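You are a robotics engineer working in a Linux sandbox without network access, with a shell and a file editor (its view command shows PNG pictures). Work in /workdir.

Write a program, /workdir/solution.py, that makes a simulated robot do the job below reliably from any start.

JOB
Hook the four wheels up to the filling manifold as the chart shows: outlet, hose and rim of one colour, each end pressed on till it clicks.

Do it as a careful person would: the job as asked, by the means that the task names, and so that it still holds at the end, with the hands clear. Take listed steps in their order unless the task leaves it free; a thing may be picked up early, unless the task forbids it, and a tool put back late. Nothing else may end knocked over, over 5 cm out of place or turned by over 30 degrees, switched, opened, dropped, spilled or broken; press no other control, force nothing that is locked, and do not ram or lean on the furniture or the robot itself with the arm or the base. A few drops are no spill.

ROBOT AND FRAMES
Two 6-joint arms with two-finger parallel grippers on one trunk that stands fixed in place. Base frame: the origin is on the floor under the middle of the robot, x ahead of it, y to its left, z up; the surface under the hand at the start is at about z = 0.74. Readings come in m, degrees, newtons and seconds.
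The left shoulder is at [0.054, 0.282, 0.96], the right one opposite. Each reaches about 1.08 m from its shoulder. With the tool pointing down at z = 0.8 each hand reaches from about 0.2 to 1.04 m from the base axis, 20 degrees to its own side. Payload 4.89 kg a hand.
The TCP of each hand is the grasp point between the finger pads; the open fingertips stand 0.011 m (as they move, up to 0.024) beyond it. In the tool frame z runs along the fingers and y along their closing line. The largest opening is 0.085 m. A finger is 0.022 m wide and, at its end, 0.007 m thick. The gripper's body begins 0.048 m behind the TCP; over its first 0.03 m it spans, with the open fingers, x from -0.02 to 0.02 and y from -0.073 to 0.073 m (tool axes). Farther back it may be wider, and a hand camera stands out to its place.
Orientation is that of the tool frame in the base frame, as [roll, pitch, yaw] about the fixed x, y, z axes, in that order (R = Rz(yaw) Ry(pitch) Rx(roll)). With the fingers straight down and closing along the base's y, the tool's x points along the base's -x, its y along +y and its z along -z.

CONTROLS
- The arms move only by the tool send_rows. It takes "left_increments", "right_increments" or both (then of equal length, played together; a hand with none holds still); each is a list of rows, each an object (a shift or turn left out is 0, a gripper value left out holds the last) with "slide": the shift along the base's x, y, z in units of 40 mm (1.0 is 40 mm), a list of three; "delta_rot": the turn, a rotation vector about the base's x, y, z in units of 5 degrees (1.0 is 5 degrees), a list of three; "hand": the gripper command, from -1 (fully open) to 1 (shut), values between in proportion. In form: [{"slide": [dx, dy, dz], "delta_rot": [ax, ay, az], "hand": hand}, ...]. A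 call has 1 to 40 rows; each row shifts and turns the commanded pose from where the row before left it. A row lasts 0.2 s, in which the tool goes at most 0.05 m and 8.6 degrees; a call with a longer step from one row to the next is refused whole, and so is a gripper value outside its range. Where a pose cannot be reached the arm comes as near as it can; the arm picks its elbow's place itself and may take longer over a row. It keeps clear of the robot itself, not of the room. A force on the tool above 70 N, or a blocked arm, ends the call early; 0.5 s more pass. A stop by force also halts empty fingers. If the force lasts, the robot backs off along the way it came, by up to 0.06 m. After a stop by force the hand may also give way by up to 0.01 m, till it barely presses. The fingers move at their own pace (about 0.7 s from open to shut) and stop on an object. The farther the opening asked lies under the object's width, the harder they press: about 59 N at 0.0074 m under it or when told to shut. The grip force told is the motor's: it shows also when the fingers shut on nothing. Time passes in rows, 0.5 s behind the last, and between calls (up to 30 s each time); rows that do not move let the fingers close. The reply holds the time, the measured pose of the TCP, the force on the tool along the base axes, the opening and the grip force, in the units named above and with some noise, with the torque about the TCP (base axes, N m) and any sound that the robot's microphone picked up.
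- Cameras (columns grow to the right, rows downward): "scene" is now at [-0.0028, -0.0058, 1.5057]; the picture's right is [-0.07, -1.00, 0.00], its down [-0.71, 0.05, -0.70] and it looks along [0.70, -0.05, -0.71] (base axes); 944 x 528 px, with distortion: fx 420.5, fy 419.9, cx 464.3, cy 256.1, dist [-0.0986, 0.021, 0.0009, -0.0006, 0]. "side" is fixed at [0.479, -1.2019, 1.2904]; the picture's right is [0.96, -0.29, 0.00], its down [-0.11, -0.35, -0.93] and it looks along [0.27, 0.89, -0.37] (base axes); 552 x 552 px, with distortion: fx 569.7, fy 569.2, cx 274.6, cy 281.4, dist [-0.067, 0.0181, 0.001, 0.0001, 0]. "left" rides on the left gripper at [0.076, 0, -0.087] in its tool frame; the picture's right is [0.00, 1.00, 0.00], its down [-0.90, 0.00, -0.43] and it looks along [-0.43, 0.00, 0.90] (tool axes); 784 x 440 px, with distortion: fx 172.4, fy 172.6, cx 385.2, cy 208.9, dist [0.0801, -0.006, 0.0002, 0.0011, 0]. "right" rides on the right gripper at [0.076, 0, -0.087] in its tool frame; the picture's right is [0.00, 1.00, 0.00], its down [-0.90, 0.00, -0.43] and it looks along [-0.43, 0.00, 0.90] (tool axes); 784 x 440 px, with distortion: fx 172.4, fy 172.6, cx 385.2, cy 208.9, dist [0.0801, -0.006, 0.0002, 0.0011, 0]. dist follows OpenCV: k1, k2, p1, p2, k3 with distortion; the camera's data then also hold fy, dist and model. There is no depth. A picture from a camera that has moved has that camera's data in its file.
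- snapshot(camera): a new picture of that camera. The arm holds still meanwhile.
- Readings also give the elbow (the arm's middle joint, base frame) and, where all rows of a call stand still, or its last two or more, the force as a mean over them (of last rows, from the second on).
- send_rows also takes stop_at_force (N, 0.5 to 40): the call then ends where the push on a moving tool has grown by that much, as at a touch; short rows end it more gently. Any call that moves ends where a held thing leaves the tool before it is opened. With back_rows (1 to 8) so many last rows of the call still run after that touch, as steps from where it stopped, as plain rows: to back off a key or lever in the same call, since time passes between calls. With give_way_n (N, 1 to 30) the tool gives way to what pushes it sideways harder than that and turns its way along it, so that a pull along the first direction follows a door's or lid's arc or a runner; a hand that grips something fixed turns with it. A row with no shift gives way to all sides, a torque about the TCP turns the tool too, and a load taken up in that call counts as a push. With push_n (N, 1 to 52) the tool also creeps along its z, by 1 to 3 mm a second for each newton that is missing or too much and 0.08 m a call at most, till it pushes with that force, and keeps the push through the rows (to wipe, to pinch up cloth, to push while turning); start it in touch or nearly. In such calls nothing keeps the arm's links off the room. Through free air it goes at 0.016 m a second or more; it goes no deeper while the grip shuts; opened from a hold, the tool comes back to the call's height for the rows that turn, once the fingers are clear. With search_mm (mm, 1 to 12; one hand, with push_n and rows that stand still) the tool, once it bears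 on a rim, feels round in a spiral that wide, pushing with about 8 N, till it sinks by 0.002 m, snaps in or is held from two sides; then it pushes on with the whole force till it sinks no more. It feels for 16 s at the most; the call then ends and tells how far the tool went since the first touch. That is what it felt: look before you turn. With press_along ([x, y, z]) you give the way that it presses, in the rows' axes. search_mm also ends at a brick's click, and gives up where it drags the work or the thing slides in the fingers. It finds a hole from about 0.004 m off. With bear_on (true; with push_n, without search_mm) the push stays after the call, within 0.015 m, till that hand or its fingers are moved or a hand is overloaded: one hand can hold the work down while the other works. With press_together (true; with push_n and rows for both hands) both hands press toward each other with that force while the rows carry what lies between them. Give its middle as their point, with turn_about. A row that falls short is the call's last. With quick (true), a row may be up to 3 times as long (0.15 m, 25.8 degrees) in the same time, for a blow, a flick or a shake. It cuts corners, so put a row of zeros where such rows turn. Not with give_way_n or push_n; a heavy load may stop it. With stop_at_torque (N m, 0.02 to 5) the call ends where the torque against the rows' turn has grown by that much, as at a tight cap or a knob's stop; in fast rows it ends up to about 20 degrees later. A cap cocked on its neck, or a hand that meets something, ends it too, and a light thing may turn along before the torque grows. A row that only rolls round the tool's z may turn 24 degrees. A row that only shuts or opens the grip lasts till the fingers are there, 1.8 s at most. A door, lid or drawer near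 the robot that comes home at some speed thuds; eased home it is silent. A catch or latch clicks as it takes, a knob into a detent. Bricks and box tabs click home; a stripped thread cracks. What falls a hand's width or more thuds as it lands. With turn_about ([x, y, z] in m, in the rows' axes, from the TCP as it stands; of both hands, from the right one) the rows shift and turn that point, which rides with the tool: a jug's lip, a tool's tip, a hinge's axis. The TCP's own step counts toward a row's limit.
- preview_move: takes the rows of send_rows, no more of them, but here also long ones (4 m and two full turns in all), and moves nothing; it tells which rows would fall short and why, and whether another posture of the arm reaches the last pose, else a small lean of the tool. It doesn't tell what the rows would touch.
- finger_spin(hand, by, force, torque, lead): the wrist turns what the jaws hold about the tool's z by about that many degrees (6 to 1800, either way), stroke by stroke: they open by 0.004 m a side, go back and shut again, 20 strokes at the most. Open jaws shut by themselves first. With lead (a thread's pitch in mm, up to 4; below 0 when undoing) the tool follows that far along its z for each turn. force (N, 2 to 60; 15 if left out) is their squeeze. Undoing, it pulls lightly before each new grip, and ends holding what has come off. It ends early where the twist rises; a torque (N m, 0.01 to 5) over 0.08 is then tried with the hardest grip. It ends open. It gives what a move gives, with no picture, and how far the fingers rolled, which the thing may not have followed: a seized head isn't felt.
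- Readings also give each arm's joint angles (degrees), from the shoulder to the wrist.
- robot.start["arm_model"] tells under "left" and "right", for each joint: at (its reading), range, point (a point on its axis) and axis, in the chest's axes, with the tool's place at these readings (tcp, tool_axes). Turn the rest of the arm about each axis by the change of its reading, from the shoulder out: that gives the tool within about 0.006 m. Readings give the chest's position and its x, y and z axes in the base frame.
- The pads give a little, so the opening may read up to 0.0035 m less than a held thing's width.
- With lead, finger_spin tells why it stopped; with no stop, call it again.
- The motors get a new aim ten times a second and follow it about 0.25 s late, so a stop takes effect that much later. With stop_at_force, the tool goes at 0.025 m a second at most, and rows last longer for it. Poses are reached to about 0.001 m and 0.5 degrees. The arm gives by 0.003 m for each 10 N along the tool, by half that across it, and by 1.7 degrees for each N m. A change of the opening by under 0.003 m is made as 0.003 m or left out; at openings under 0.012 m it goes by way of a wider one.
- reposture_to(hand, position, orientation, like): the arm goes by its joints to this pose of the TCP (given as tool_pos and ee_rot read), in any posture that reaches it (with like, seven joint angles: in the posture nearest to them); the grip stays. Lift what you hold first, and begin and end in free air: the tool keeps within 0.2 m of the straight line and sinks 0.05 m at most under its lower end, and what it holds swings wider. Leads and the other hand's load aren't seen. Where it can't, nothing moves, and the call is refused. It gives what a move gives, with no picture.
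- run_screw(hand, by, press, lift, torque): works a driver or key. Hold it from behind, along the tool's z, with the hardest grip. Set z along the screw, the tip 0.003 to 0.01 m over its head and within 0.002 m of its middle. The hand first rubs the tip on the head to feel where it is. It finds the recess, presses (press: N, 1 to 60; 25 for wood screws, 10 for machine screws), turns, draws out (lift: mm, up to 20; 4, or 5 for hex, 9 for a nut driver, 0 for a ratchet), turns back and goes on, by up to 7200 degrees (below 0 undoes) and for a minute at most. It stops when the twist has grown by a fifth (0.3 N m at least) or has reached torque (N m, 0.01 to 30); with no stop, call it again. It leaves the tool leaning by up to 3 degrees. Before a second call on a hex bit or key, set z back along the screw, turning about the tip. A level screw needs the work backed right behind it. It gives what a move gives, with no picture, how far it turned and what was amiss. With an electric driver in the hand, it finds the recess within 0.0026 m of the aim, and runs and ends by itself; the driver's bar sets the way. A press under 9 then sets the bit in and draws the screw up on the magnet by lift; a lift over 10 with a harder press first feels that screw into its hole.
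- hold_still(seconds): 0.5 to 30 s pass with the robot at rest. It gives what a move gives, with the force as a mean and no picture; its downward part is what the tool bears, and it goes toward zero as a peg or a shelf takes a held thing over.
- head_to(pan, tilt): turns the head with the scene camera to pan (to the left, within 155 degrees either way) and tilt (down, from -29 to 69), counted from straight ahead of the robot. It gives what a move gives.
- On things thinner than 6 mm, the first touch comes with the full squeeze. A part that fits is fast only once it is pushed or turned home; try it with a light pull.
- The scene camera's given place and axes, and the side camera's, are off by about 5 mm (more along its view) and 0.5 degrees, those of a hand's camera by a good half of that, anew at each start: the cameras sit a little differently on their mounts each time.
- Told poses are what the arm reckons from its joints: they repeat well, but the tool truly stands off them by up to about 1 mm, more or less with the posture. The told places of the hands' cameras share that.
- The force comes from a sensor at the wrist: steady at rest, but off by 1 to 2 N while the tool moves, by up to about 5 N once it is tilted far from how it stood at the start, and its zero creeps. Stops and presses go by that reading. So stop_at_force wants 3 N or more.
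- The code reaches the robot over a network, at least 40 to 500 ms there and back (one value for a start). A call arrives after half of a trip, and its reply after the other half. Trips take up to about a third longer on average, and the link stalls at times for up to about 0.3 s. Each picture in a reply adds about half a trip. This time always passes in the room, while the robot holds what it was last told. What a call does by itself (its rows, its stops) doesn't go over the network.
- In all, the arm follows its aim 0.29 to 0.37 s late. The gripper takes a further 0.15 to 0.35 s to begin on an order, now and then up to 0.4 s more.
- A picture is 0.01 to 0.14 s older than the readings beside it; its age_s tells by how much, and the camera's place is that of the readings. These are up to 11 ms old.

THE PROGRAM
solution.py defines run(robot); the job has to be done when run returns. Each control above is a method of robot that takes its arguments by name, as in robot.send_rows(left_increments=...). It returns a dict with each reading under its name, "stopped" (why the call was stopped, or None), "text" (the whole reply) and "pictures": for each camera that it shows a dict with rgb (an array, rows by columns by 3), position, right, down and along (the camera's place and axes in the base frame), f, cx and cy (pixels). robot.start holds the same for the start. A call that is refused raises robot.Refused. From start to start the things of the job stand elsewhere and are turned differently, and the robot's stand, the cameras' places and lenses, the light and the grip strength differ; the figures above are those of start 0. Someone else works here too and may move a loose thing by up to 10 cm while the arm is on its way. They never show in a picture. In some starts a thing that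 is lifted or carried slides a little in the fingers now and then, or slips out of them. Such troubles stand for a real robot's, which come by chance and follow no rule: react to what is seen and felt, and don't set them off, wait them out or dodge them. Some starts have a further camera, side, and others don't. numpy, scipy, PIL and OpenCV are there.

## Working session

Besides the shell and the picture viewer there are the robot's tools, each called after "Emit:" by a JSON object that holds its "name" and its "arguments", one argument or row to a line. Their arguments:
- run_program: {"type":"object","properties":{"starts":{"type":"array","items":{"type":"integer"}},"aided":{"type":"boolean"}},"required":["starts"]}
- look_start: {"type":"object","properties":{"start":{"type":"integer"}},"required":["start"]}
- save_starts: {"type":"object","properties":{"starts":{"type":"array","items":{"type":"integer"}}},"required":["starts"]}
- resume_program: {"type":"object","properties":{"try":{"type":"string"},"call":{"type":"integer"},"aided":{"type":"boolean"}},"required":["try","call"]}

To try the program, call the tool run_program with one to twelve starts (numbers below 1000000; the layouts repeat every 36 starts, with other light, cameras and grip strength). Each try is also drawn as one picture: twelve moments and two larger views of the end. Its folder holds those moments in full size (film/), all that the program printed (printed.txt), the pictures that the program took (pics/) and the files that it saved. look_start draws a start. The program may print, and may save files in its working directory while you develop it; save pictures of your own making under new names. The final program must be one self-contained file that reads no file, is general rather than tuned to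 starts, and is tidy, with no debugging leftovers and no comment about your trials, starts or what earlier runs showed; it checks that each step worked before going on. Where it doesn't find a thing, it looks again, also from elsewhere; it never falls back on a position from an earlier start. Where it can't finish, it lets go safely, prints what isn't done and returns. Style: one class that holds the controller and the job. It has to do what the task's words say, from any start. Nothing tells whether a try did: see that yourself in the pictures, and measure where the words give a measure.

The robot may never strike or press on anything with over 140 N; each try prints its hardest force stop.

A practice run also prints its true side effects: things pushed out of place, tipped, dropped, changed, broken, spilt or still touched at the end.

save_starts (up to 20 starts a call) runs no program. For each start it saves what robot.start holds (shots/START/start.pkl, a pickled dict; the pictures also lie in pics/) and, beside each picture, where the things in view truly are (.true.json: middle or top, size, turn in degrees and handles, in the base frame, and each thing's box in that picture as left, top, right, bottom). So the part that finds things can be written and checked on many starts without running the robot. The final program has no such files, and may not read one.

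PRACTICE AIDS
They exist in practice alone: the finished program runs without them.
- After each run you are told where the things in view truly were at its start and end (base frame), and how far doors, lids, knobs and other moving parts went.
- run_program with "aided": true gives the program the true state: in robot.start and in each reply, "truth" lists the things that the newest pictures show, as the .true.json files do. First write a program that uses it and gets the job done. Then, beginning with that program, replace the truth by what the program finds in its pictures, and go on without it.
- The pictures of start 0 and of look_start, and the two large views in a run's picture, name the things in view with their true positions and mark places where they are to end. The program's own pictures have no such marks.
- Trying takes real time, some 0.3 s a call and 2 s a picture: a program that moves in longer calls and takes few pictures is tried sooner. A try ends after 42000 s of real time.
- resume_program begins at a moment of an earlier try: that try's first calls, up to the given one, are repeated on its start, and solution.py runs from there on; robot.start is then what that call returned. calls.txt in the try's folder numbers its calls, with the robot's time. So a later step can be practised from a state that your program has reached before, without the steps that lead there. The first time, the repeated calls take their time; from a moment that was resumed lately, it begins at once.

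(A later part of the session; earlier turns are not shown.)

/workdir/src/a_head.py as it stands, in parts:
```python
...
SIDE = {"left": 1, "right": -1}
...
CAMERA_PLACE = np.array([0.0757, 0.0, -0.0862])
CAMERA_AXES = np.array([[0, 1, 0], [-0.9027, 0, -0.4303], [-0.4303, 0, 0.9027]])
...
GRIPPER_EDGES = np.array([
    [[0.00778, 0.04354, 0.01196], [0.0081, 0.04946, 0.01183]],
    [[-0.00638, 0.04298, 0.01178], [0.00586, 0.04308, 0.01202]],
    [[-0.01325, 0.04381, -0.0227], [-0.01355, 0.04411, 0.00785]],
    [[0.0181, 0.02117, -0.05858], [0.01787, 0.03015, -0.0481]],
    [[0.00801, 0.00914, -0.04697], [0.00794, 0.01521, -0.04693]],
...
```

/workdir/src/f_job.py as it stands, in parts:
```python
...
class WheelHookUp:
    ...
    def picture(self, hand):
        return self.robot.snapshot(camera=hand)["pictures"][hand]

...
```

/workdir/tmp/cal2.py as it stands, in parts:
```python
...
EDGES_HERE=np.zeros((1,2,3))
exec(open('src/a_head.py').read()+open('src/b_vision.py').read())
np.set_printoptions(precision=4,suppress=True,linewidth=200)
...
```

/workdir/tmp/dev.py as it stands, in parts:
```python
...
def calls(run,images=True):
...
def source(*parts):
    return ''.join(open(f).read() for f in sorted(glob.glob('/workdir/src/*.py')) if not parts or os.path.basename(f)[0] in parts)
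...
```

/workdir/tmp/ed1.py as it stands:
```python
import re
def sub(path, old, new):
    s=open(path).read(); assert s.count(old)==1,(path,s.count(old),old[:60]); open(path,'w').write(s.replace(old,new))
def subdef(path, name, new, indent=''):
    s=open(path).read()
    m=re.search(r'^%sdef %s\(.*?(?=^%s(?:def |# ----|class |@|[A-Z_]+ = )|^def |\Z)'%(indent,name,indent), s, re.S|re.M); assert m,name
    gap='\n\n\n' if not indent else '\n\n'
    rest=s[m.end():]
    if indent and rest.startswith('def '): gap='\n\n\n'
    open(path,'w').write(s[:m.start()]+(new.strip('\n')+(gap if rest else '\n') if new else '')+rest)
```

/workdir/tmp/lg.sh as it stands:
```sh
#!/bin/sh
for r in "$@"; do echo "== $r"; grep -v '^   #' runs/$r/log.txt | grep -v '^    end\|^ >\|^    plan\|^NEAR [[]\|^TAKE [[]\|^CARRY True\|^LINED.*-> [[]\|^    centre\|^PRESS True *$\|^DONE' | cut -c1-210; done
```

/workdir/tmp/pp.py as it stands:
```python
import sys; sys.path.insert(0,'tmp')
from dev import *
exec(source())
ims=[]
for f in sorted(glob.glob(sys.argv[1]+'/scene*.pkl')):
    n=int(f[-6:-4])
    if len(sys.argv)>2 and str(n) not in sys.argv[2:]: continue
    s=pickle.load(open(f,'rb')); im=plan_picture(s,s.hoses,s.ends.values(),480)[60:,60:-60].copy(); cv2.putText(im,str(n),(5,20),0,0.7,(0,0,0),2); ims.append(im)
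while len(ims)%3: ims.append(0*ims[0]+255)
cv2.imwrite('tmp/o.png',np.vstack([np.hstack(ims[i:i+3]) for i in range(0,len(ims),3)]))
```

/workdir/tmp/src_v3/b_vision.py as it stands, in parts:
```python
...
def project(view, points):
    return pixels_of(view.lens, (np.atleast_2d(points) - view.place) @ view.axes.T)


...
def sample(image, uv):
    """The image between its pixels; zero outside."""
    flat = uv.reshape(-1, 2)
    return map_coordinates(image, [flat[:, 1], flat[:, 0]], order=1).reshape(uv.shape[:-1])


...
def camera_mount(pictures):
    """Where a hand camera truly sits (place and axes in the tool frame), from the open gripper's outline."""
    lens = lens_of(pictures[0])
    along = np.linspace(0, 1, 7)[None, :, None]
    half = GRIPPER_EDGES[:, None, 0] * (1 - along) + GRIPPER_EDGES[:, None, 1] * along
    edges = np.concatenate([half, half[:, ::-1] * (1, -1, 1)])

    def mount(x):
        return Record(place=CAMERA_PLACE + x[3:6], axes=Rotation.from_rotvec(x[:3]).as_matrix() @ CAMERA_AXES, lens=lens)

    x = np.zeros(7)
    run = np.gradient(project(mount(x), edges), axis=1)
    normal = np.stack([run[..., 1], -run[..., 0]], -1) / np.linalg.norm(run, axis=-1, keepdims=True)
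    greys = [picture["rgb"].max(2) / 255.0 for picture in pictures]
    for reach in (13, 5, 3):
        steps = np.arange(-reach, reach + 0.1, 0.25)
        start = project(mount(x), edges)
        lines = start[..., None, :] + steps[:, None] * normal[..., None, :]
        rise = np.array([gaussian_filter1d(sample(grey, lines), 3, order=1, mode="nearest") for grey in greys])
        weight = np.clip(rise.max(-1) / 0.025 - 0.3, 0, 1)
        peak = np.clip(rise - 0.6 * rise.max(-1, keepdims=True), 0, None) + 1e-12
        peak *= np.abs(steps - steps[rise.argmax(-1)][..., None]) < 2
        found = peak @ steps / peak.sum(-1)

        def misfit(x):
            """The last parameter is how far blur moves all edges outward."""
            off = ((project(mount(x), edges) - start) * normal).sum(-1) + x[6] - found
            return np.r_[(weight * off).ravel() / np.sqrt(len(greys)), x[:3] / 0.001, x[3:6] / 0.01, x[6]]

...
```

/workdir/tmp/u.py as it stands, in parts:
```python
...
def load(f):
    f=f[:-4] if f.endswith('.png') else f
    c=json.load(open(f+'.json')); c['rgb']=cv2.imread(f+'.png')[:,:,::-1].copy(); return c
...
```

```bash
cd /workdir && tmp/lg.sh 020_start{38,60,66,39,51} | sed 's/SURVEY True on/S/; s/{.*//' | grep -v '^S '; python tmp/pp.py runs/020_start42 1 2 3 4 5 6 7 8 9
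```

```text
== 020_start38
STEP 1 right yellow plug cost 4.3 | grasp c0.1 slant 45 open 0.036 az -85 at [0.69 0.37 0.75] | seat az 120 c0.0 | hang False land [0.71 0.13]
STEP 2 left yellow hose cost 4.5 | grasp c1.7 slant 65 open 0.036 az 15 at [0.77 0.08 0.79] beyond 0.09 | hang False to [ 0.73 -0.18  0.82] az 66
LAID
STEP 3 left yellow chuck cost 1.0 | grasp c0.4 slant 45 open 0.036 az 48 at [ 0.7  -0.25  0.76] | seat az -90 c0.0 | hang False land [ 0.8  -0.03]
STEP 4 right blue chuck cost 7.2 | grasp c3.0 slant 55 open 0.027 az 93 at [ 0.74 -0.41  0.75] | seat az 100 c0.0 | hang True land [ 0.71 -0.02]
STEP 5 left blue plug cost 0.2 | grasp c0.0 slant 45 open 0.036 az -55 at [0.74 0.02 0.77] | seat az 0 c0.0 | hang False land [ 0.89 -0.15]
STEP 6 right green chuck cost 2.0 | grasp c0.1 slant 45 open 0.036 az 104 at [ 0.68 -0.31  0.75] | seat az 110 c0.0 | hang False land [0.65 0.03]
STEP 7 right red hose cost 2.9 | grasp c0.7 slant 90 open 0.036 az 61 at [ 0.65 -0.18  0.74] beyond 0.06 | hang False to [ 0.73 -0.54  0.78] az 90
LAID
STEP 8 left red hose cost 3.4 | grasp c1.3 slant 65 open 0.036 az -69 at [ 0.64 -0.15  0.76] beyond 0.06 | hang False to [0.7  0.42 0.77] az -90
LAID
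STEP 9 left green plug cost 1.4 | grasp c0.6 slant 55 open 0.036 az -15 at [0.64 0.02 0.75] | seat az -10 c0.0 | hang False land [ 0.82 -0.32]
PRESS False 
PRESS False 
PRESS False 
PRESS True 
INCOMPLETE 8 []
INCOMPLETE 14 []
STEP 10 left green plug cost 1.9 | grasp c1.1 slant 65 open 0.036 az 8 at [ 0.74 -0.09  0.76] | seat az -10 c0.0 | hang False land [ 0.82 -0.32]
STEP 11 left red plug cost 6.8 | grasp c0.6 slant 55 open 0.036 az 114 at [0.68 0.22 0.75] | seat az 10 c0.0 | hang True land [0.76 0.4 ]
STEP 12 left red chuck cost 1.0 | grasp c1.0 slant 65 open 0.036 az -66 at [0.82 0.38 0.75] | seat az -90 c0.0 | hang False land [0.8  0.02]
PRESS True 
STEP 13 left red chuck RESEAT cost -0.2 az 0
RESEATED True
real 2797.4206919670105 cpu 211.641485251
== 020_start60
STEP 1 left red plug cost 9.0 | grasp c3.3 slant 55 open 0.027 az -82 at [0.68 0.4  0.75] | seat az 70 c0.0 | hang True land [0.76 0.45]
TAKE None 0.0272
FAILED
STEP 2 left red plug cost 9.4 | grasp c3.3 slant 55 open 0.027 az -83 at [0.68 0.4  0.75] | seat az 70 c0.0 | hang True land [0.76 0.45]
STEP 3 left red chuck cost 0.6 | grasp c0.6 slant 55 open 0.036 az -88 at [0.8  0.46 0.75] | seat az -100 c0.0 | hang False land [0.8  0.07]
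STEP 4 left yellow plug cost 4.0 | grasp c0.1 slant 45 open 0.036 az -87 at [0.71 0.37 0.75] | seat az 70 c0.0 | hang True land [0.71 0.23]
STEP 5 left yellow chuck cost 4.5 | grasp c1.2 slant 45 open 0.036 az -9 at [0.76 0.26 0.76] | seat az -100 c0.0 | hang False land [0.8  0.02]
STEP 6 right blue chuck cost 5.3 | grasp c0.1 slant 45 open 0.036 az 92 at [ 0.74 -0.44  0.75] | seat az 90 c0.0 | hang True land [ 0.7  -0.03]
STEP 7 left blue plug cost 0.3 | grasp c0.2 slant 45 open 0.036 az -8 at [0.75 0.03 0.76] | seat az 0 c0.0 | hang False land [ 0.91 -0.1 ]
STEP 8 right green chuck cost 0.8 | grasp c0.1 slant 45 open 0.036 az 87 at [ 0.65 -0.37  0.75] | seat az 110 c0.0 | hang False land [0.69 0.02]
STEP 9 left green plug cost 1.4 | grasp c0.6 slant 55 open 0.036 az -72 at [0.7  0.07 0.75] | seat az -10 c0.0 | hang False land [ 0.82 -0.27]
real 1914.256093263626 cpu 162.057970618
== 020_start66
STEP 1 right green chuck cost 6.0 | grasp c0.1 slant 45 open 0.036 az 91 at [ 0.7  -0.35  0.75] | seat az 110 c0.0 | hang True land [0.69 0.08]
STEP 2 left green plug cost 0.1 | grasp c0.1 slant 45 open 0.036 az -44 at [0.62 0.05 0.75] | seat az -80 c0.0 | hang False land [ 0.84 -0.27]
STEP 3 right blue plug cost 4.4 | grasp c2.2 slant 55 open 0.027 az -84 at [ 0.73 -0.07  0.75] | seat az -60 c0.0 | hang False land [ 0.74 -0.24]
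CARRY False
FAILED
STEP 4 right blue chuck cost 5.2 | grasp c0.1 slant 45 open 0.036 az 97 at [ 0.77 -0.4   0.75] | seat az 90 c0.0 | hang True land [ 0.71 -0.01]
PRESS True 
STEP 5 right blue chuck RESEAT cost 2.2 az 30
RESEATED True
STEP 6 right blue plug cost 0.6 | grasp c0.5 slant 45 open 0.036 az 1 at [0.76 0.06 0.76] | seat az -20 c0.0 | hang False land [ 0.92 -0.1 ]
STEP 7 left yellow chuck cost 4.4 | grasp c0.4 slant 45 open 0.036 az 97 at [0.74 0.1  0.75] | seat az -100 c0.0 | hang True land [ 0.71 -0.04]
STEP 8 left yellow plug cost 0.3 | grasp c0.0 slant 45 open 0.036 az 27 at [ 0.74 -0.07  0.77] | seat az 0 c0.0 | hang False land [0.89 0.1 ]
STEP 9 left red chuck cost 3.8 | grasp c0.1 slant 45 open 0.036 az 85 at [ 0.64 -0.23  0.75] | seat az -110 c0.0 | hang True land [ 0.7  -0.09]
STEP 10 left red plug cost 1.2 | grasp c0.1 slant 45 open 0.036 az 53 at [ 0.62 -0.07  0.75] | seat az 0 c0.0 | hang False land [0.82 0.27]
real 2236.715271472931 cpu 173.581267316
== 020_start39
STEP 1 right green chuck cost 9.4 | grasp c0.1 slant 45 open 0.036 az 88 at [ 0.71 -0.24  0.75] | seat az 90 c0.0 | hang True land [0.71 0.17]
INCOMPLETE 8 ['green plug']
INCOMPLETE 14 ['green plug']
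STEP 2 right green hose cost 7.2 | grasp c0.7 slant 90 open 0.036 az -32 at [ 0.65 -0.1   0.74] beyond 0.18 | hang False to [0.78 0.03 0.78] az -66
CARRY False
RETRACED
LAID
INCOMPLETE 8 ['green plug']
INCOMPLETE 14 ['green plug']
STEP 3 right green hose cost 7.8 | grasp c0.7 slant 90 open 0.036 az -53 at [ 0.65 -0.11  0.74] beyond 0.18 | hang False to [0.78 0.03 0.78] az -66
CARRY False
RETRACED
LAID
INCOMPLETE 8 ['green plug']
INCOMPLETE 14 ['green plug']
STEP 4 right green hose cost 8.2 | grasp c0.2 slant 90 open 0.036 az 1 at [ 0.66 -0.11  0.76] beyond 0.21 | hang False to [0.79 0.   0.8 ] az -66
LAID
STEP 5 left green plug cost 8.9 | grasp c8.9 slant 45 open 0.036 az 64 at [0.71 0.   0.75] | seat az -80 c0.0 | hang False land [ 0.87 -0.18]
TAKE None 0.0361
FAILED
STEP 6 left red hose cost 2.9 | grasp c0.7 slant 90 open 0.036 az -94 at [0.74 0.38 0.74] beyond 0.06 | hang False to [0.78 0.59 0.78] az -90
LAID
STEP 7 left green plug cost 0.5 | grasp c0.1 slant 45 open 0.036 az 41 at [0.7  0.04 0.75] | seat az -50 c0.0 | hang False land [ 0.87 -0.18]
STEP 8 left blue plug cost 4.8 | grasp c4.1 slant 55 open 0.036 az -90 at [ 0.76 -0.    0.75] | seat az -100 c0.0 | hang False land [ 0.76 -0.13]
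STEP 9 right blue chuck cost 4.0 | grasp c0.5 slant 55 open 0.036 az 62 at [ 0.77 -0.13  0.76] | seat az 80 c0.0 | hang False land [0.85 0.08]
STEP 10 left yellow chuck cost 6.1 | grasp c1.1 slant 45 open 0.027 az 86 at [0.77 0.18 0.75] | seat az -90 c0.0 | hang True land [0.77 0.05]
STEP 11 left yellow plug cost 0.2 | grasp c0.0 slant 45 open 0.036 az 41 at [0.79 0.03 0.77] | seat az 0 c0.0 | hang False land [0.95 0.19]
STEP 12 left red chuck cost 3.5 | grasp c0.1 slant 45 open 0.036 az 78 at [0.69 0.16 0.75] | seat az 100 c0.0 | hang False land [0.76 0.55]
STEP 13 left red plug cost 1.4 | grasp c0.3 slant 45 open 0.036 az -119 at [0.76 0.61 0.75] | seat az 0 c0.0 | hang False land [0.87 0.38]
real 2661.142540693283 cpu 278.891593146
== 020_start51
STEP 1 left yellow plug cost 4.3 | grasp c0.4 slant 45 open 0.036 az -86 at [0.7  0.39 0.75] | seat az 70 c0.0 | hang True land [0.71 0.23]
CARRY False
RETRACED
FAILED
STEP 2 right blue plug cost 5.3 | grasp c0.1 slant 45 open 0.036 az 148 at [ 1.06 -0.49  0.75] | seat az -70 c0.0 | hang True land [ 0.71 -0.23]
STEP 3 right blue hose cost 3.8 | grasp c0.1 slant 90 open 0.036 az 54 at [ 0.82 -0.18  0.81] beyond 0.12 | hang False to [ 0.73 -0.15  0.84] az 60
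LAID
STEP 4 right blue chuck cost 1.0 | grasp c0.5 slant 55 open 0.036 az 19 at [ 0.69 -0.23  0.75] | seat az 90 c0.0 | hang False land [ 0.8  -0.03]
STEP 5 right green chuck cost 2.2 | grasp c0.6 slant 55 open 0.036 az 102 at [ 0.81 -0.43  0.75] | seat az 110 c0.0 | hang False land [ 0.71 -0.05]
STEP 6 left green plug cost 3.4 | grasp c1.7 slant 45 open 0.027 az -103 at [0.7  0.02 0.75] | seat az 20 c0.0 | hang False land [ 0.82 -0.27]
CARRY False
RETRACED
FAILED
STEP 7 right green plug cost 4.2 | grasp c2.5 slant 45 open 0.027 az -107 at [0.7  0.01 0.75] | seat az 10 c0.2 | hang False land [ 0.82 -0.27]
STEP 8 left yellow hose cost 2.6 | grasp c0.7 slant 90 open 0.036 az -69 at [0.72 0.35 0.74] beyond 0.06 | hang False to [0.73 0.48 0.78] az -90
LAID
STEP 9 left yellow chuck cost 8.0 | grasp c2.7 slant 55 open 0.027 az 94 at [0.73 0.19 0.75] | seat az -90 c0.0 | hang True land [0.71 0.02]
STEP 10 right yellow plug cost 0.4 | grasp c0.2 slant 45 open 0.036 az -0 at [ 0.75 -0.03  0.76] | seat az 0 c0.0 | hang False land [0.93 0.09]
STEP 11 left red chuck cost 3.6 | grasp c0.1 slant 45 open 0.036 az 92 at [ 0.67 -0.1   0.75] | seat az -100 c0.0 | hang True land [ 0.67 -0.07]
STEP 12 left red plug cost 1.2 | grasp c0.1 slant 45 open 0.036 az 55 at [ 0.65 -0.08  0.75] | seat az 0 c0.0 | hang False land [0.82 0.28]
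CARRY False
RETRACED
FAILED
STEP 13 right red plug cost 1.4 | grasp c0.1 slant 45 open 0.036 az 50 at [ 0.65 -0.08  0.75] | seat az 0 c0.0 | hang False land [0.82 0.27]
real 2423.43803524971 cpu 246.53275141
```

View /workdir/tmp/o.png

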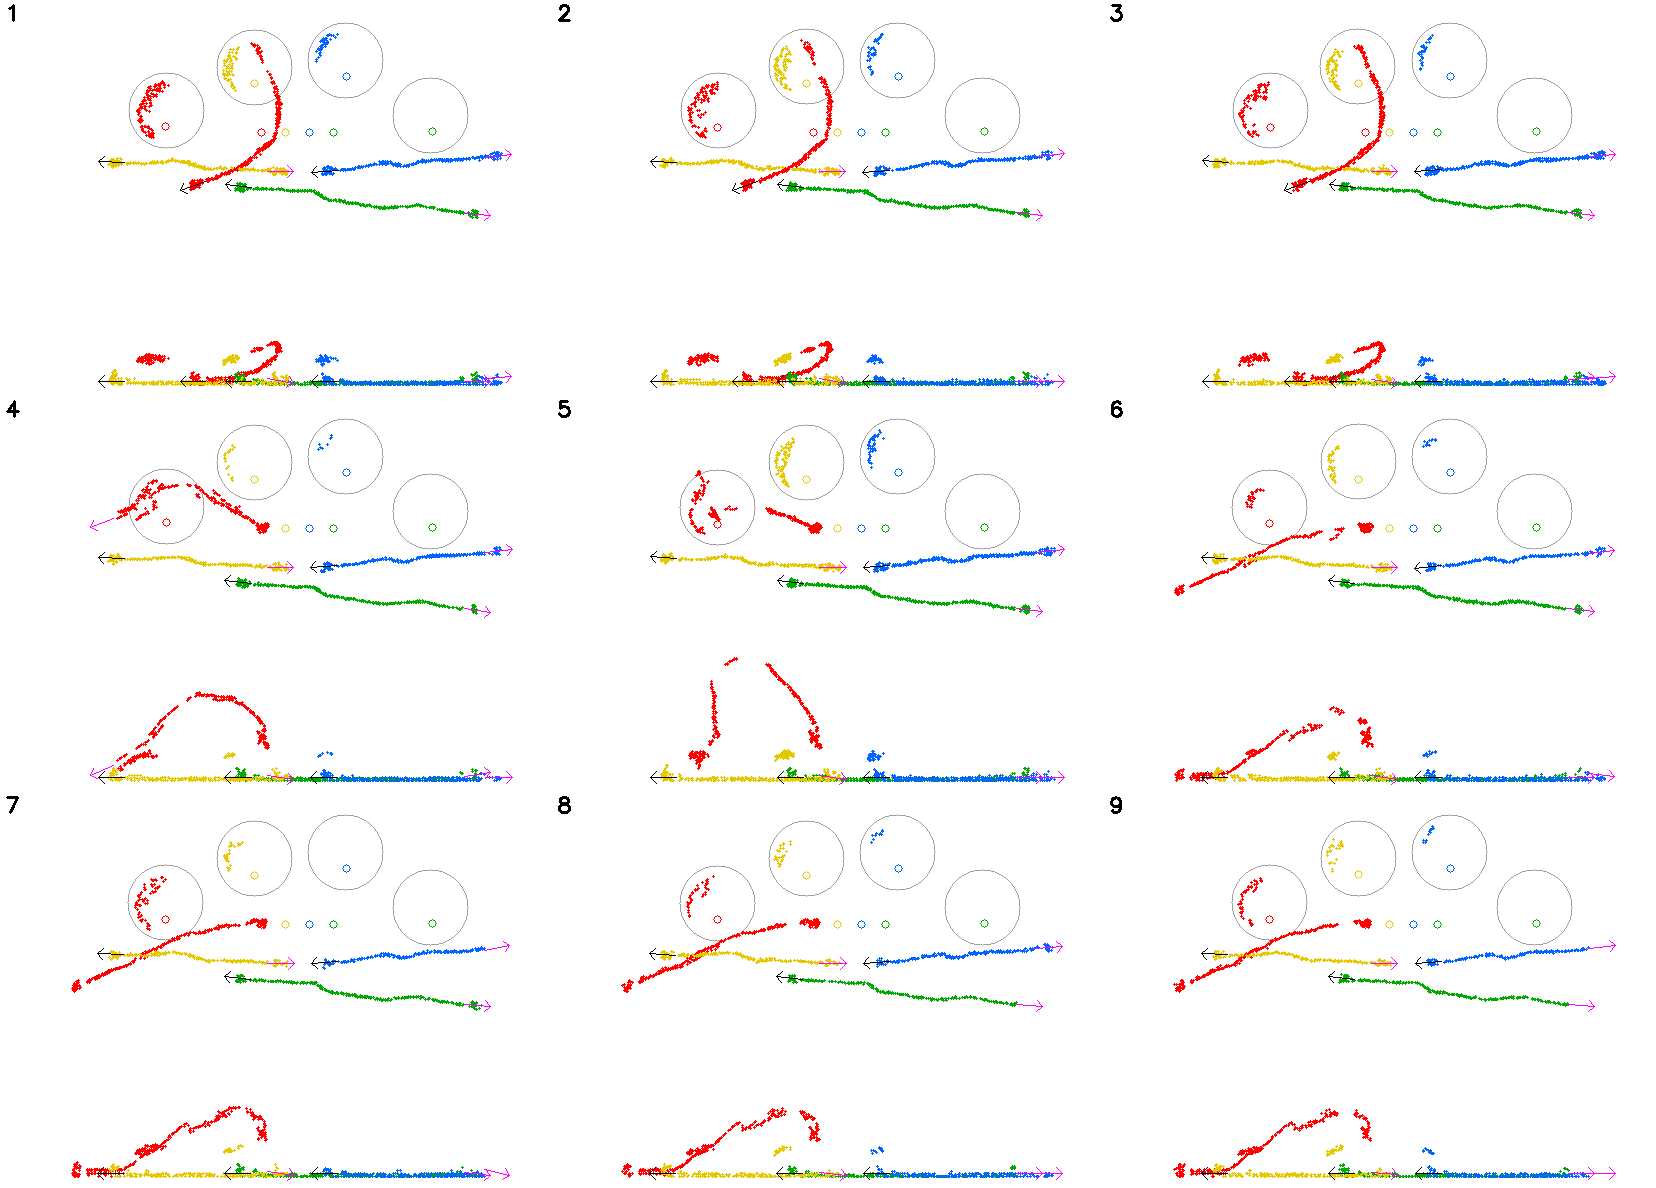

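```bash
cd /workdir && cat > tmp/m1.py <<'E'
import sys; sys.path.insert(0,'tmp')
from dev import *
exec(source()); G=globals()
import json
def first_pictures(run):
    out=[]; f=open(f'{run}/calls.pkl','rb')
    for _ in range(14): out.append(pickle.load(f))
    files=sorted(x for x in glob.glob(f'{run}/pics/*.png') if not os.path.basename(x).startswith('000')); k=0; P={'left':[],'right':[]}
    for name,kw,r in out:
        if name=='snapshot':
            for cam,p in r['pictures'].items():
                p['rgb']=cv2.imread(files[k])[:,:,::-1].copy(); k+=1; P.setdefault(cam,[]).append(p)
    return P
if __name__=='__main__':
  for run in sys.argv[1:]:
    P=first_pictures(run)
    for h in SIDE:
        m=camera_mount(P[h][:4]); print(run,h,len(P[h]),'rot',Rotation.from_matrix(m.axes@CAMERA_AXES.T).as_rotvec(degrees=True).round(2),'pos',(1000*(m.place-CAMERA_PLACE)).round(1),'f %.0f'%m.lens.f,m.lens.dist[:2], 'mean',P[h][0]['rgb'].mean().round())
E
python tmp/m1.py runs/020_start*; ls runs/020_start42/pics | head -12; python - <<'E'
import cv2,glob,numpy as np
f=sorted(x for x in glob.glob('/workdir/runs/020_start42/pics/*.png') if '/000' not in x)
ims=[cv2.imread(x) for x in f[:4]]
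cv2.imwrite('/workdir/tmp/o.png',np.vstack([np.hstack(ims[:2]),np.hstack(ims[2:])]))
E
```

```text
runs/020_start38 left 4 rot [ 0.   -0.09  0.  ] pos [ 2.9 -2.1 -0.9] f 172 [ 0.0801 -0.006 ] mean 138.0
runs/020_start38 right 4 rot [-0.   -0.01 -0.09] pos [ 1.  -0.2 -1.5] f 172 [ 0.0801 -0.006 ] mean 132.0
runs/020_start39 left 4 rot [ 0.01  0.03 -0.  ] pos [ 1.6 -1.   2. ] f 172 [ 0.0801 -0.006 ] mean 133.0
runs/020_start39 right 4 rot [-0.    0.    0.01] pos [-1.6  1.5  0.5] f 172 [ 0.0801 -0.006 ] mean 139.0
runs/020_start42 left 4 rot [-0.    0.    0.01] pos [-2.1  0.9 -1.3] f 172 [ 0.0801 -0.006 ] mean 110.0
runs/020_start42 right 4 rot [-0.  0.  0.] pos [-1.  -0.3 -4.1] f 172 [ 0.0801 -0.006 ] mean 120.0
runs/020_start48 left 4 rot [ 0.    0.03 -0.01] pos [-1.7 -0.3 -2.8] f 172 [ 0.0801 -0.006 ] mean 108.0
runs/020_start48 right 4 rot [ 0.   -0.08  0.11] pos [ 2.3  2.  -0.8] f 172 [ 0.0801 -0.006 ] mean 112.0
runs/020_start51 left 4 rot [ 0.01  0.01 -0.01] pos [-0.7 -1.3 -2.5] f 172 [ 0.0801 -0.006 ] mean 99.0
runs/020_start51 right 4 rot [-0.   -0.05 -0.01] pos [0.3 0.1 2.1] f 172 [ 0.0801 -0.006 ] mean 111.0
runs/020_start60 left 4 rot [-0.01 -0.01  0.01] pos [ 4.  -0.7 -6.3] f 172 [ 0.0801 -0.006 ] mean 147.0
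runs/020_start60 right 4 rot [ 0.   -0.02 -0.07] pos [ 1.   0.9 -0.1] f 172 [ 0.0801 -0.006 ] mean 120.0
runs/020_start62 left 4 rot [0.   0.06 0.  ] pos [ 0.4 -3.1  2.7] f 172 [ 0.0801 -0.006 ] mean 132.0
runs/020_start62 right 4 rot [-0.   -0.3  -0.01] pos [ 2.1  1.3 -3.2] f 172 [ 0.0801 -0.006 ] mean 112.0
runs/020_start66 left 4 rot [ 0.01 -0.01  0.03] pos [-4.4  1.6  3.8] f 172 [ 0.0801 -0.006 ] mean 127.0
runs/020_start66 right 4 rot [ 0.01 -0.12  0.01] pos [-3.9  0.9  1.2] f 172 [ 0.0801 -0.006 ] mean 142.0
000_left.json
000_left.png
000_right.json
000_right.png
000_scene.json
000_scene.png
000_side.json
000_side.png
002_left.json
002_left.png
003_right.json
003_right.png
```

View /workdir/tmp/o.png

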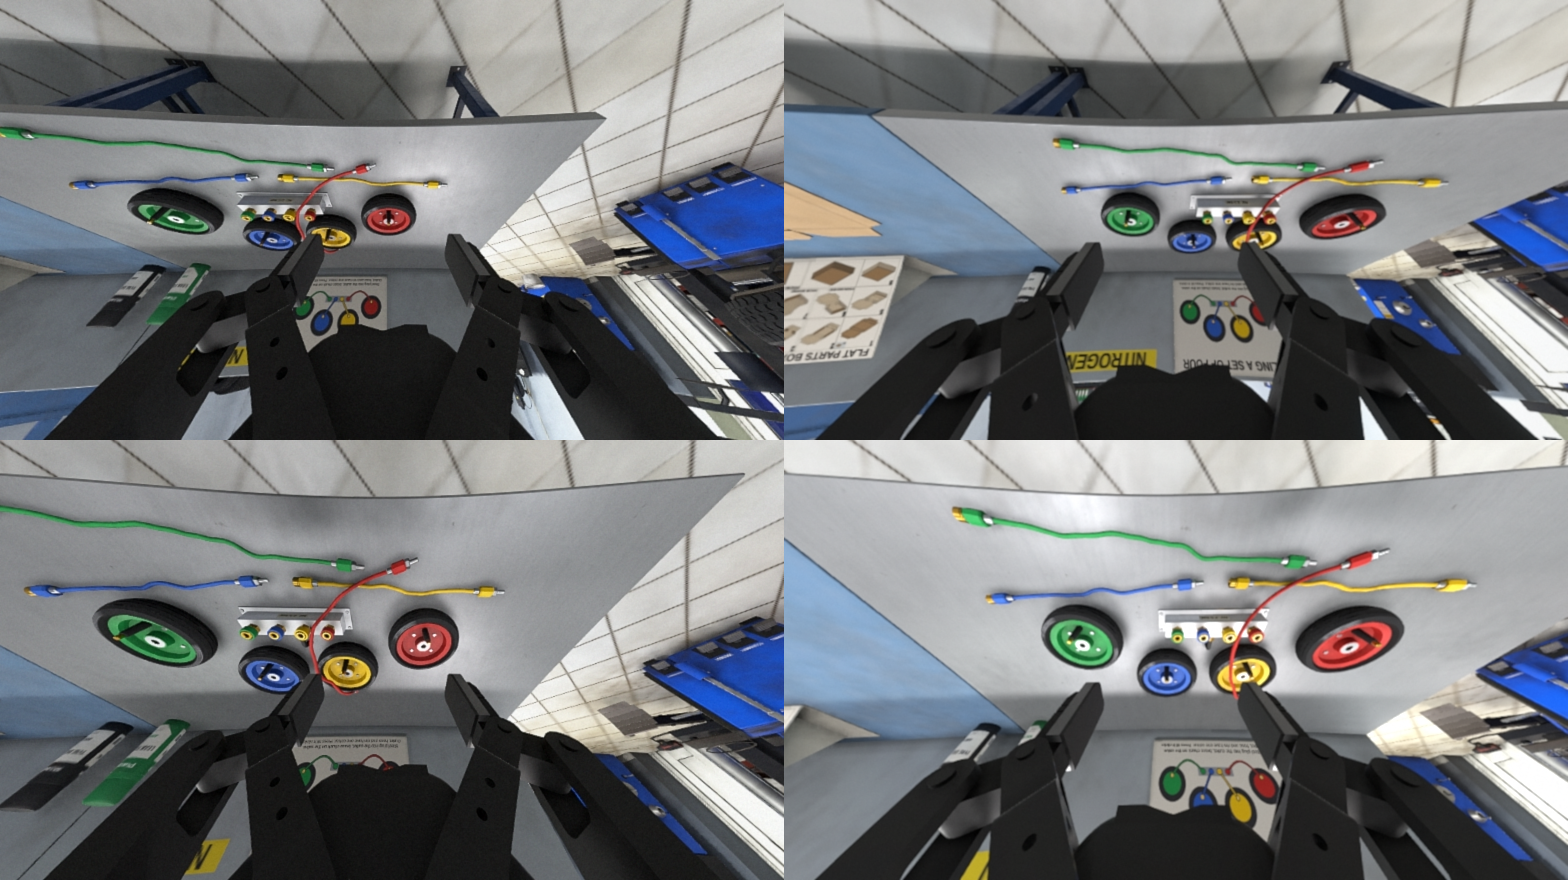

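```bash
cd /workdir && cat > tmp/m2.py <<'E'
import sys; sys.path.insert(0,'tmp')
from m1 import *
rows=[]
for run in sys.argv[1:]:
    P=first_pictures(run); row=[]
    for h in SIDE:
        m=camera_mount(P[h][:4]); im=np.max([p['rgb'] for p in P[h][:4]],0)[:,:,::-1].copy(); im=cv2.resize(im,None,fx=2,fy=2)
        for e in np.concatenate([GRIPPER_EDGES,GRIPPER_EDGES*(1,-1,1)]):
            uv=project(m,np.linspace(e[0],e[1],7))*2+0.5
            for q in uv: cv2.circle(im,tuple(q.round().astype(int)),1,(0,255,0),-1)
        row.append(im[400:,400:1200])
    rows.append(np.hstack(row))
cv2.imwrite('tmp/o.png',np.vstack(rows))
E
python tmp/m2.py runs/020_start42 runs/020_start60
```

```text
(no output)
```

View /workdir/tmp/o.png

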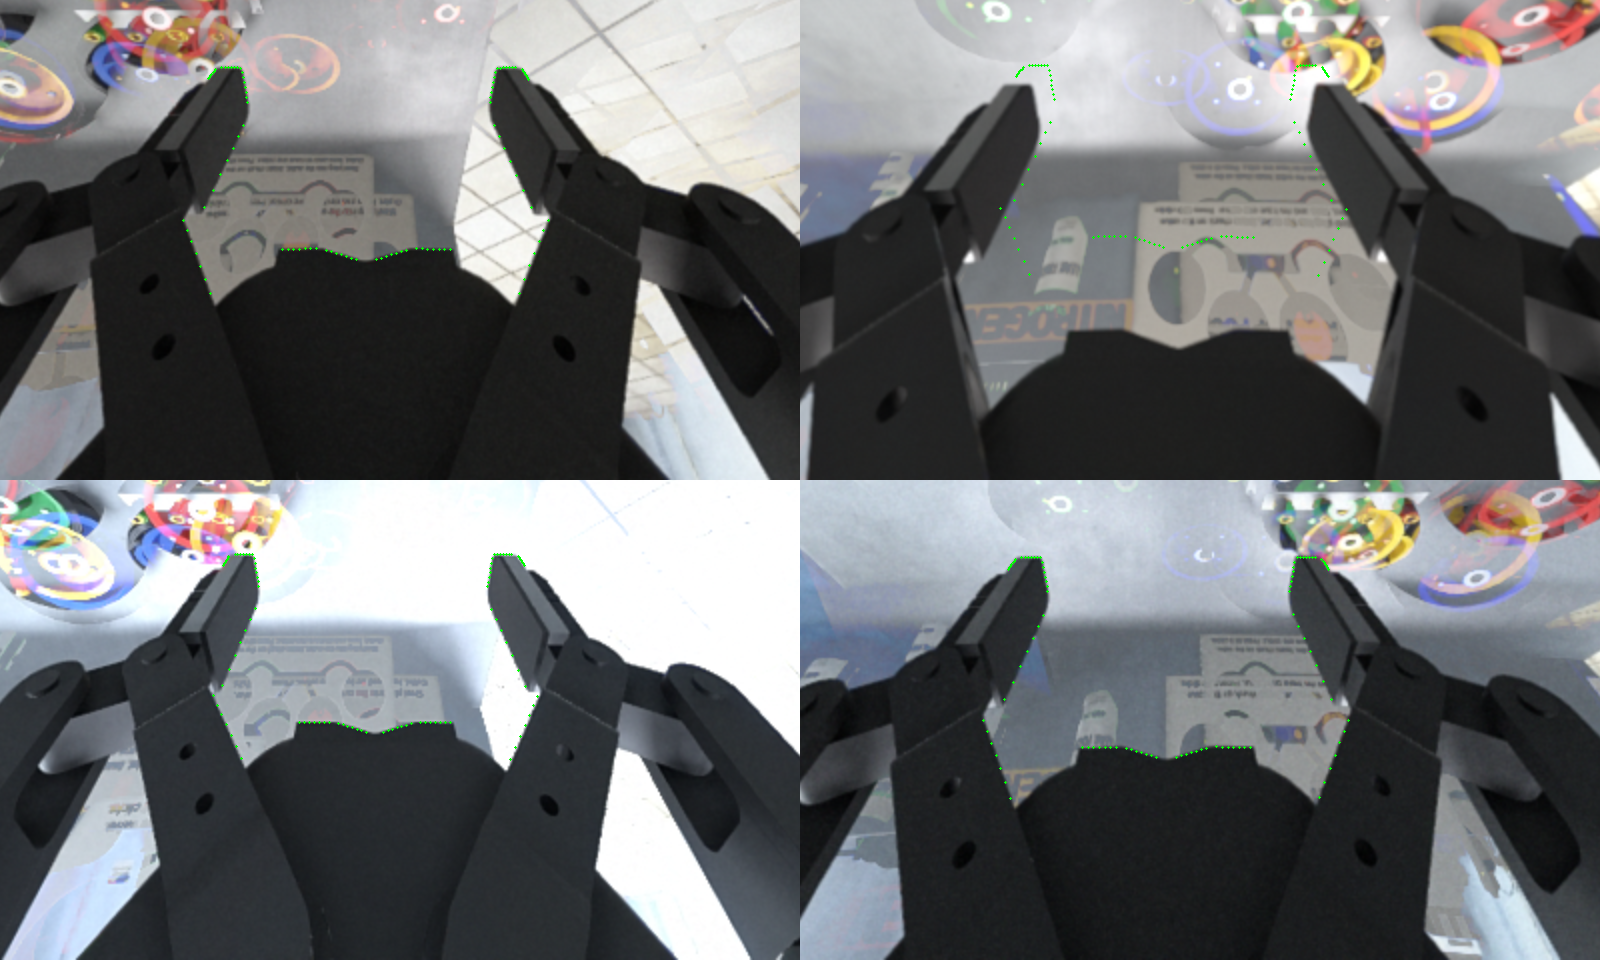

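```bash
cd /workdir && cat > tmp/e4.py <<'E'
from ed1 import *
B='src/b_vision.py'
sub(B,'''    x = np.zeros(7)
    run = np.gradient(project(mount(x), edges), axis=1)
    normal = np.stack([run[..., 1], -run[..., 0]], -1) / np.linalg.norm(run, axis=-1, keepdims=True)
    greys = [picture["rgb"].max(2) / 255.0 for picture in pictures]
    for reach in (13, 5, 3):
''','''    run = np.gradient(project(mount(np.zeros(6)), edges), axis=1)
    normal = np.stack([run[..., 1], -run[..., 0]], -1) / np.linalg.norm(run, axis=-1, keepdims=True)
    greys = [picture["rgb"].max(2) / 255.0 for picture in pictures]
    bright = cv2.GaussianBlur(np.minimum(np.max(greys, 0), 0.45), (0, 0), 2)
    places = np.array(list(product(np.arange(-0.021, 0.0211, 0.0015), repeat=3)))
    outlines = project(mount(np.zeros(6)), edges - places[:, None, None])
    contrast = (sample(bright, outlines + 3 * normal) - sample(bright, outlines - 3 * normal)).mean((1, 2))
    x = np.r_[0, 0, 0, places[contrast.argmax()], 0]
    for reach in (8, 5, 3):
''')
sub(B,'x[3:6] / 0.01, x[6]]','x[3:6] / 0.02, x[6]]')
E
PYTHONPATH=tmp python tmp/e4.py; time python tmp/m1.py runs/020_start* ; python tmp/m2.py runs/020_start42 runs/020_start62; python - <<'E'
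import pickle,glob,numpy as np
np.set_printoptions(precision=4,suppress=True,linewidth=200)
for r in sorted(glob.glob('/workdir/runs/020*')+glob.glob('/workdir/runs/019*')):
    s=pickle.load(open(r+'/scene01.pkl','rb')); print(r[-12:],s.manifold.middle,s.manifold.along)
E
```

```text
runs/020_start38 left 4 rot [ 0.   -0.09  0.  ] pos [ 2.9 -2.1 -0.9] f 172 [ 0.0801 -0.006 ] mean 138.0
runs/020_start38 right 4 rot [-0.   -0.01 -0.09] pos [ 1.  -0.2 -1.5] f 172 [ 0.0801 -0.006 ] mean 132.0
runs/020_start39 left 4 rot [ 0.01  0.03 -0.  ] pos [ 1.6 -1.   2. ] f 172 [ 0.0801 -0.006 ] mean 133.0
runs/020_start39 right 4 rot [-0.    0.    0.01] pos [-1.6  1.5  0.5] f 172 [ 0.0801 -0.006 ] mean 139.0
runs/020_start42 left 4 rot [-0.    0.    0.01] pos [-2.1  0.9 -1.3] f 172 [ 0.0801 -0.006 ] mean 110.0
runs/020_start42 right 4 rot [-0.   -0.01 -0.04] pos [-4.2 -0.7 10.9] f 172 [ 0.0801 -0.006 ] mean 120.0
runs/020_start48 left 4 rot [ 0.    0.03 -0.01] pos [-1.7 -0.3 -2.8] f 172 [ 0.0801 -0.006 ] mean 108.0
runs/020_start48 right 4 rot [ 0.   -0.08  0.11] pos [ 2.3  2.  -0.8] f 172 [ 0.0801 -0.006 ] mean 112.0
runs/020_start51 left 4 rot [ 0.01  0.01 -0.01] pos [-0.7 -1.3 -2.5] f 172 [ 0.0801 -0.006 ] mean 99.0
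runs/020_start51 right 4 rot [-0.   -0.05 -0.01] pos [0.3 0.1 2.1] f 172 [ 0.0801 -0.006 ] mean 111.0
runs/020_start60 left 4 rot [-0.01 -0.01  0.01] pos [ 4.  -0.7 -6.3] f 172 [ 0.0801 -0.006 ] mean 147.0
runs/020_start60 right 4 rot [ 0.   -0.02 -0.07] pos [ 1.   0.9 -0.1] f 172 [ 0.0801 -0.006 ] mean 120.0
runs/020_start62 left 4 rot [0.   0.05 0.  ] pos [ 0.4 -3.1  2.7] f 172 [ 0.0801 -0.006 ] mean 132.0
runs/020_start62 right 4 rot [-0.   -0.3  -0.01] pos [ 2.1  1.3 -3.2] f 172 [ 0.0801 -0.006 ] mean 112.0
runs/020_start66 left 4 rot [ 0.01 -0.01  0.03] pos [-4.4  1.6  3.8] f 172 [ 0.0801 -0.006 ] mean 127.0
runs/020_start66 right 4 rot [ 0.01 -0.12  0.01] pos [-3.9  0.9  1.2] f 172 [ 0.0801 -0.006 ] mean 142.0
/019_start12 [0.8004 0.0002 0.808 ] [-0.0088  1.      0.    ]
/019_start17 [0.7994 0.0503 0.808 ] [-0.004  1.     0.   ]
s/019_start2 [ 0.8007 -0.0505  0.808 ] [-0.0039  1.      0.    ]
/019_start24 [0.7998 0.001  0.808 ] [-0.0084  1.      0.    ]
/019_start26 [ 0.799  -0.0996  0.808 ] [-0.0082  1.      0.    ]
/019_start30 [ 0.7986 -0.0012  0.808 ] [-0.0038  1.      0.    ]
s/019_start7 [0.8006 0.0005 0.808 ] [-0.0061  1.      0.    ]
s/019_start9 [0.8005 0.0485 0.808 ] [-0.0098  1.      0.    ]
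/020_start38 [ 0.798  -0.0513  0.808 ] [-0.0044  1.      0.    ]
/020_start39 [0.8495 0.1013 0.808 ] [-0.0057  1.      0.    ]
/020_start42 [ 0.7989 -0.0446  0.808 ] [-0.0082  1.      0.    ]
/020_start48 [ 0.8005 -0.0004  0.808 ] [-0.0064  1.      0.    ]
/020_start51 [ 0.7998 -0.0003  0.808 ] [-0.0033  1.      0.    ]
/020_start60 [ 0.7997 -0.001   0.808 ] [-0.0046  1.      0.    ]
/020_start62 [ 0.8009 -0.1007  0.808 ] [-0.0062  1.      0.    ]
/020_start66 [0.8008 0.0009 0.808 ] [-0.0046  1.      0.    ]
real	0m9.736s
user	0m6.848s
sys	0m1.368s
```

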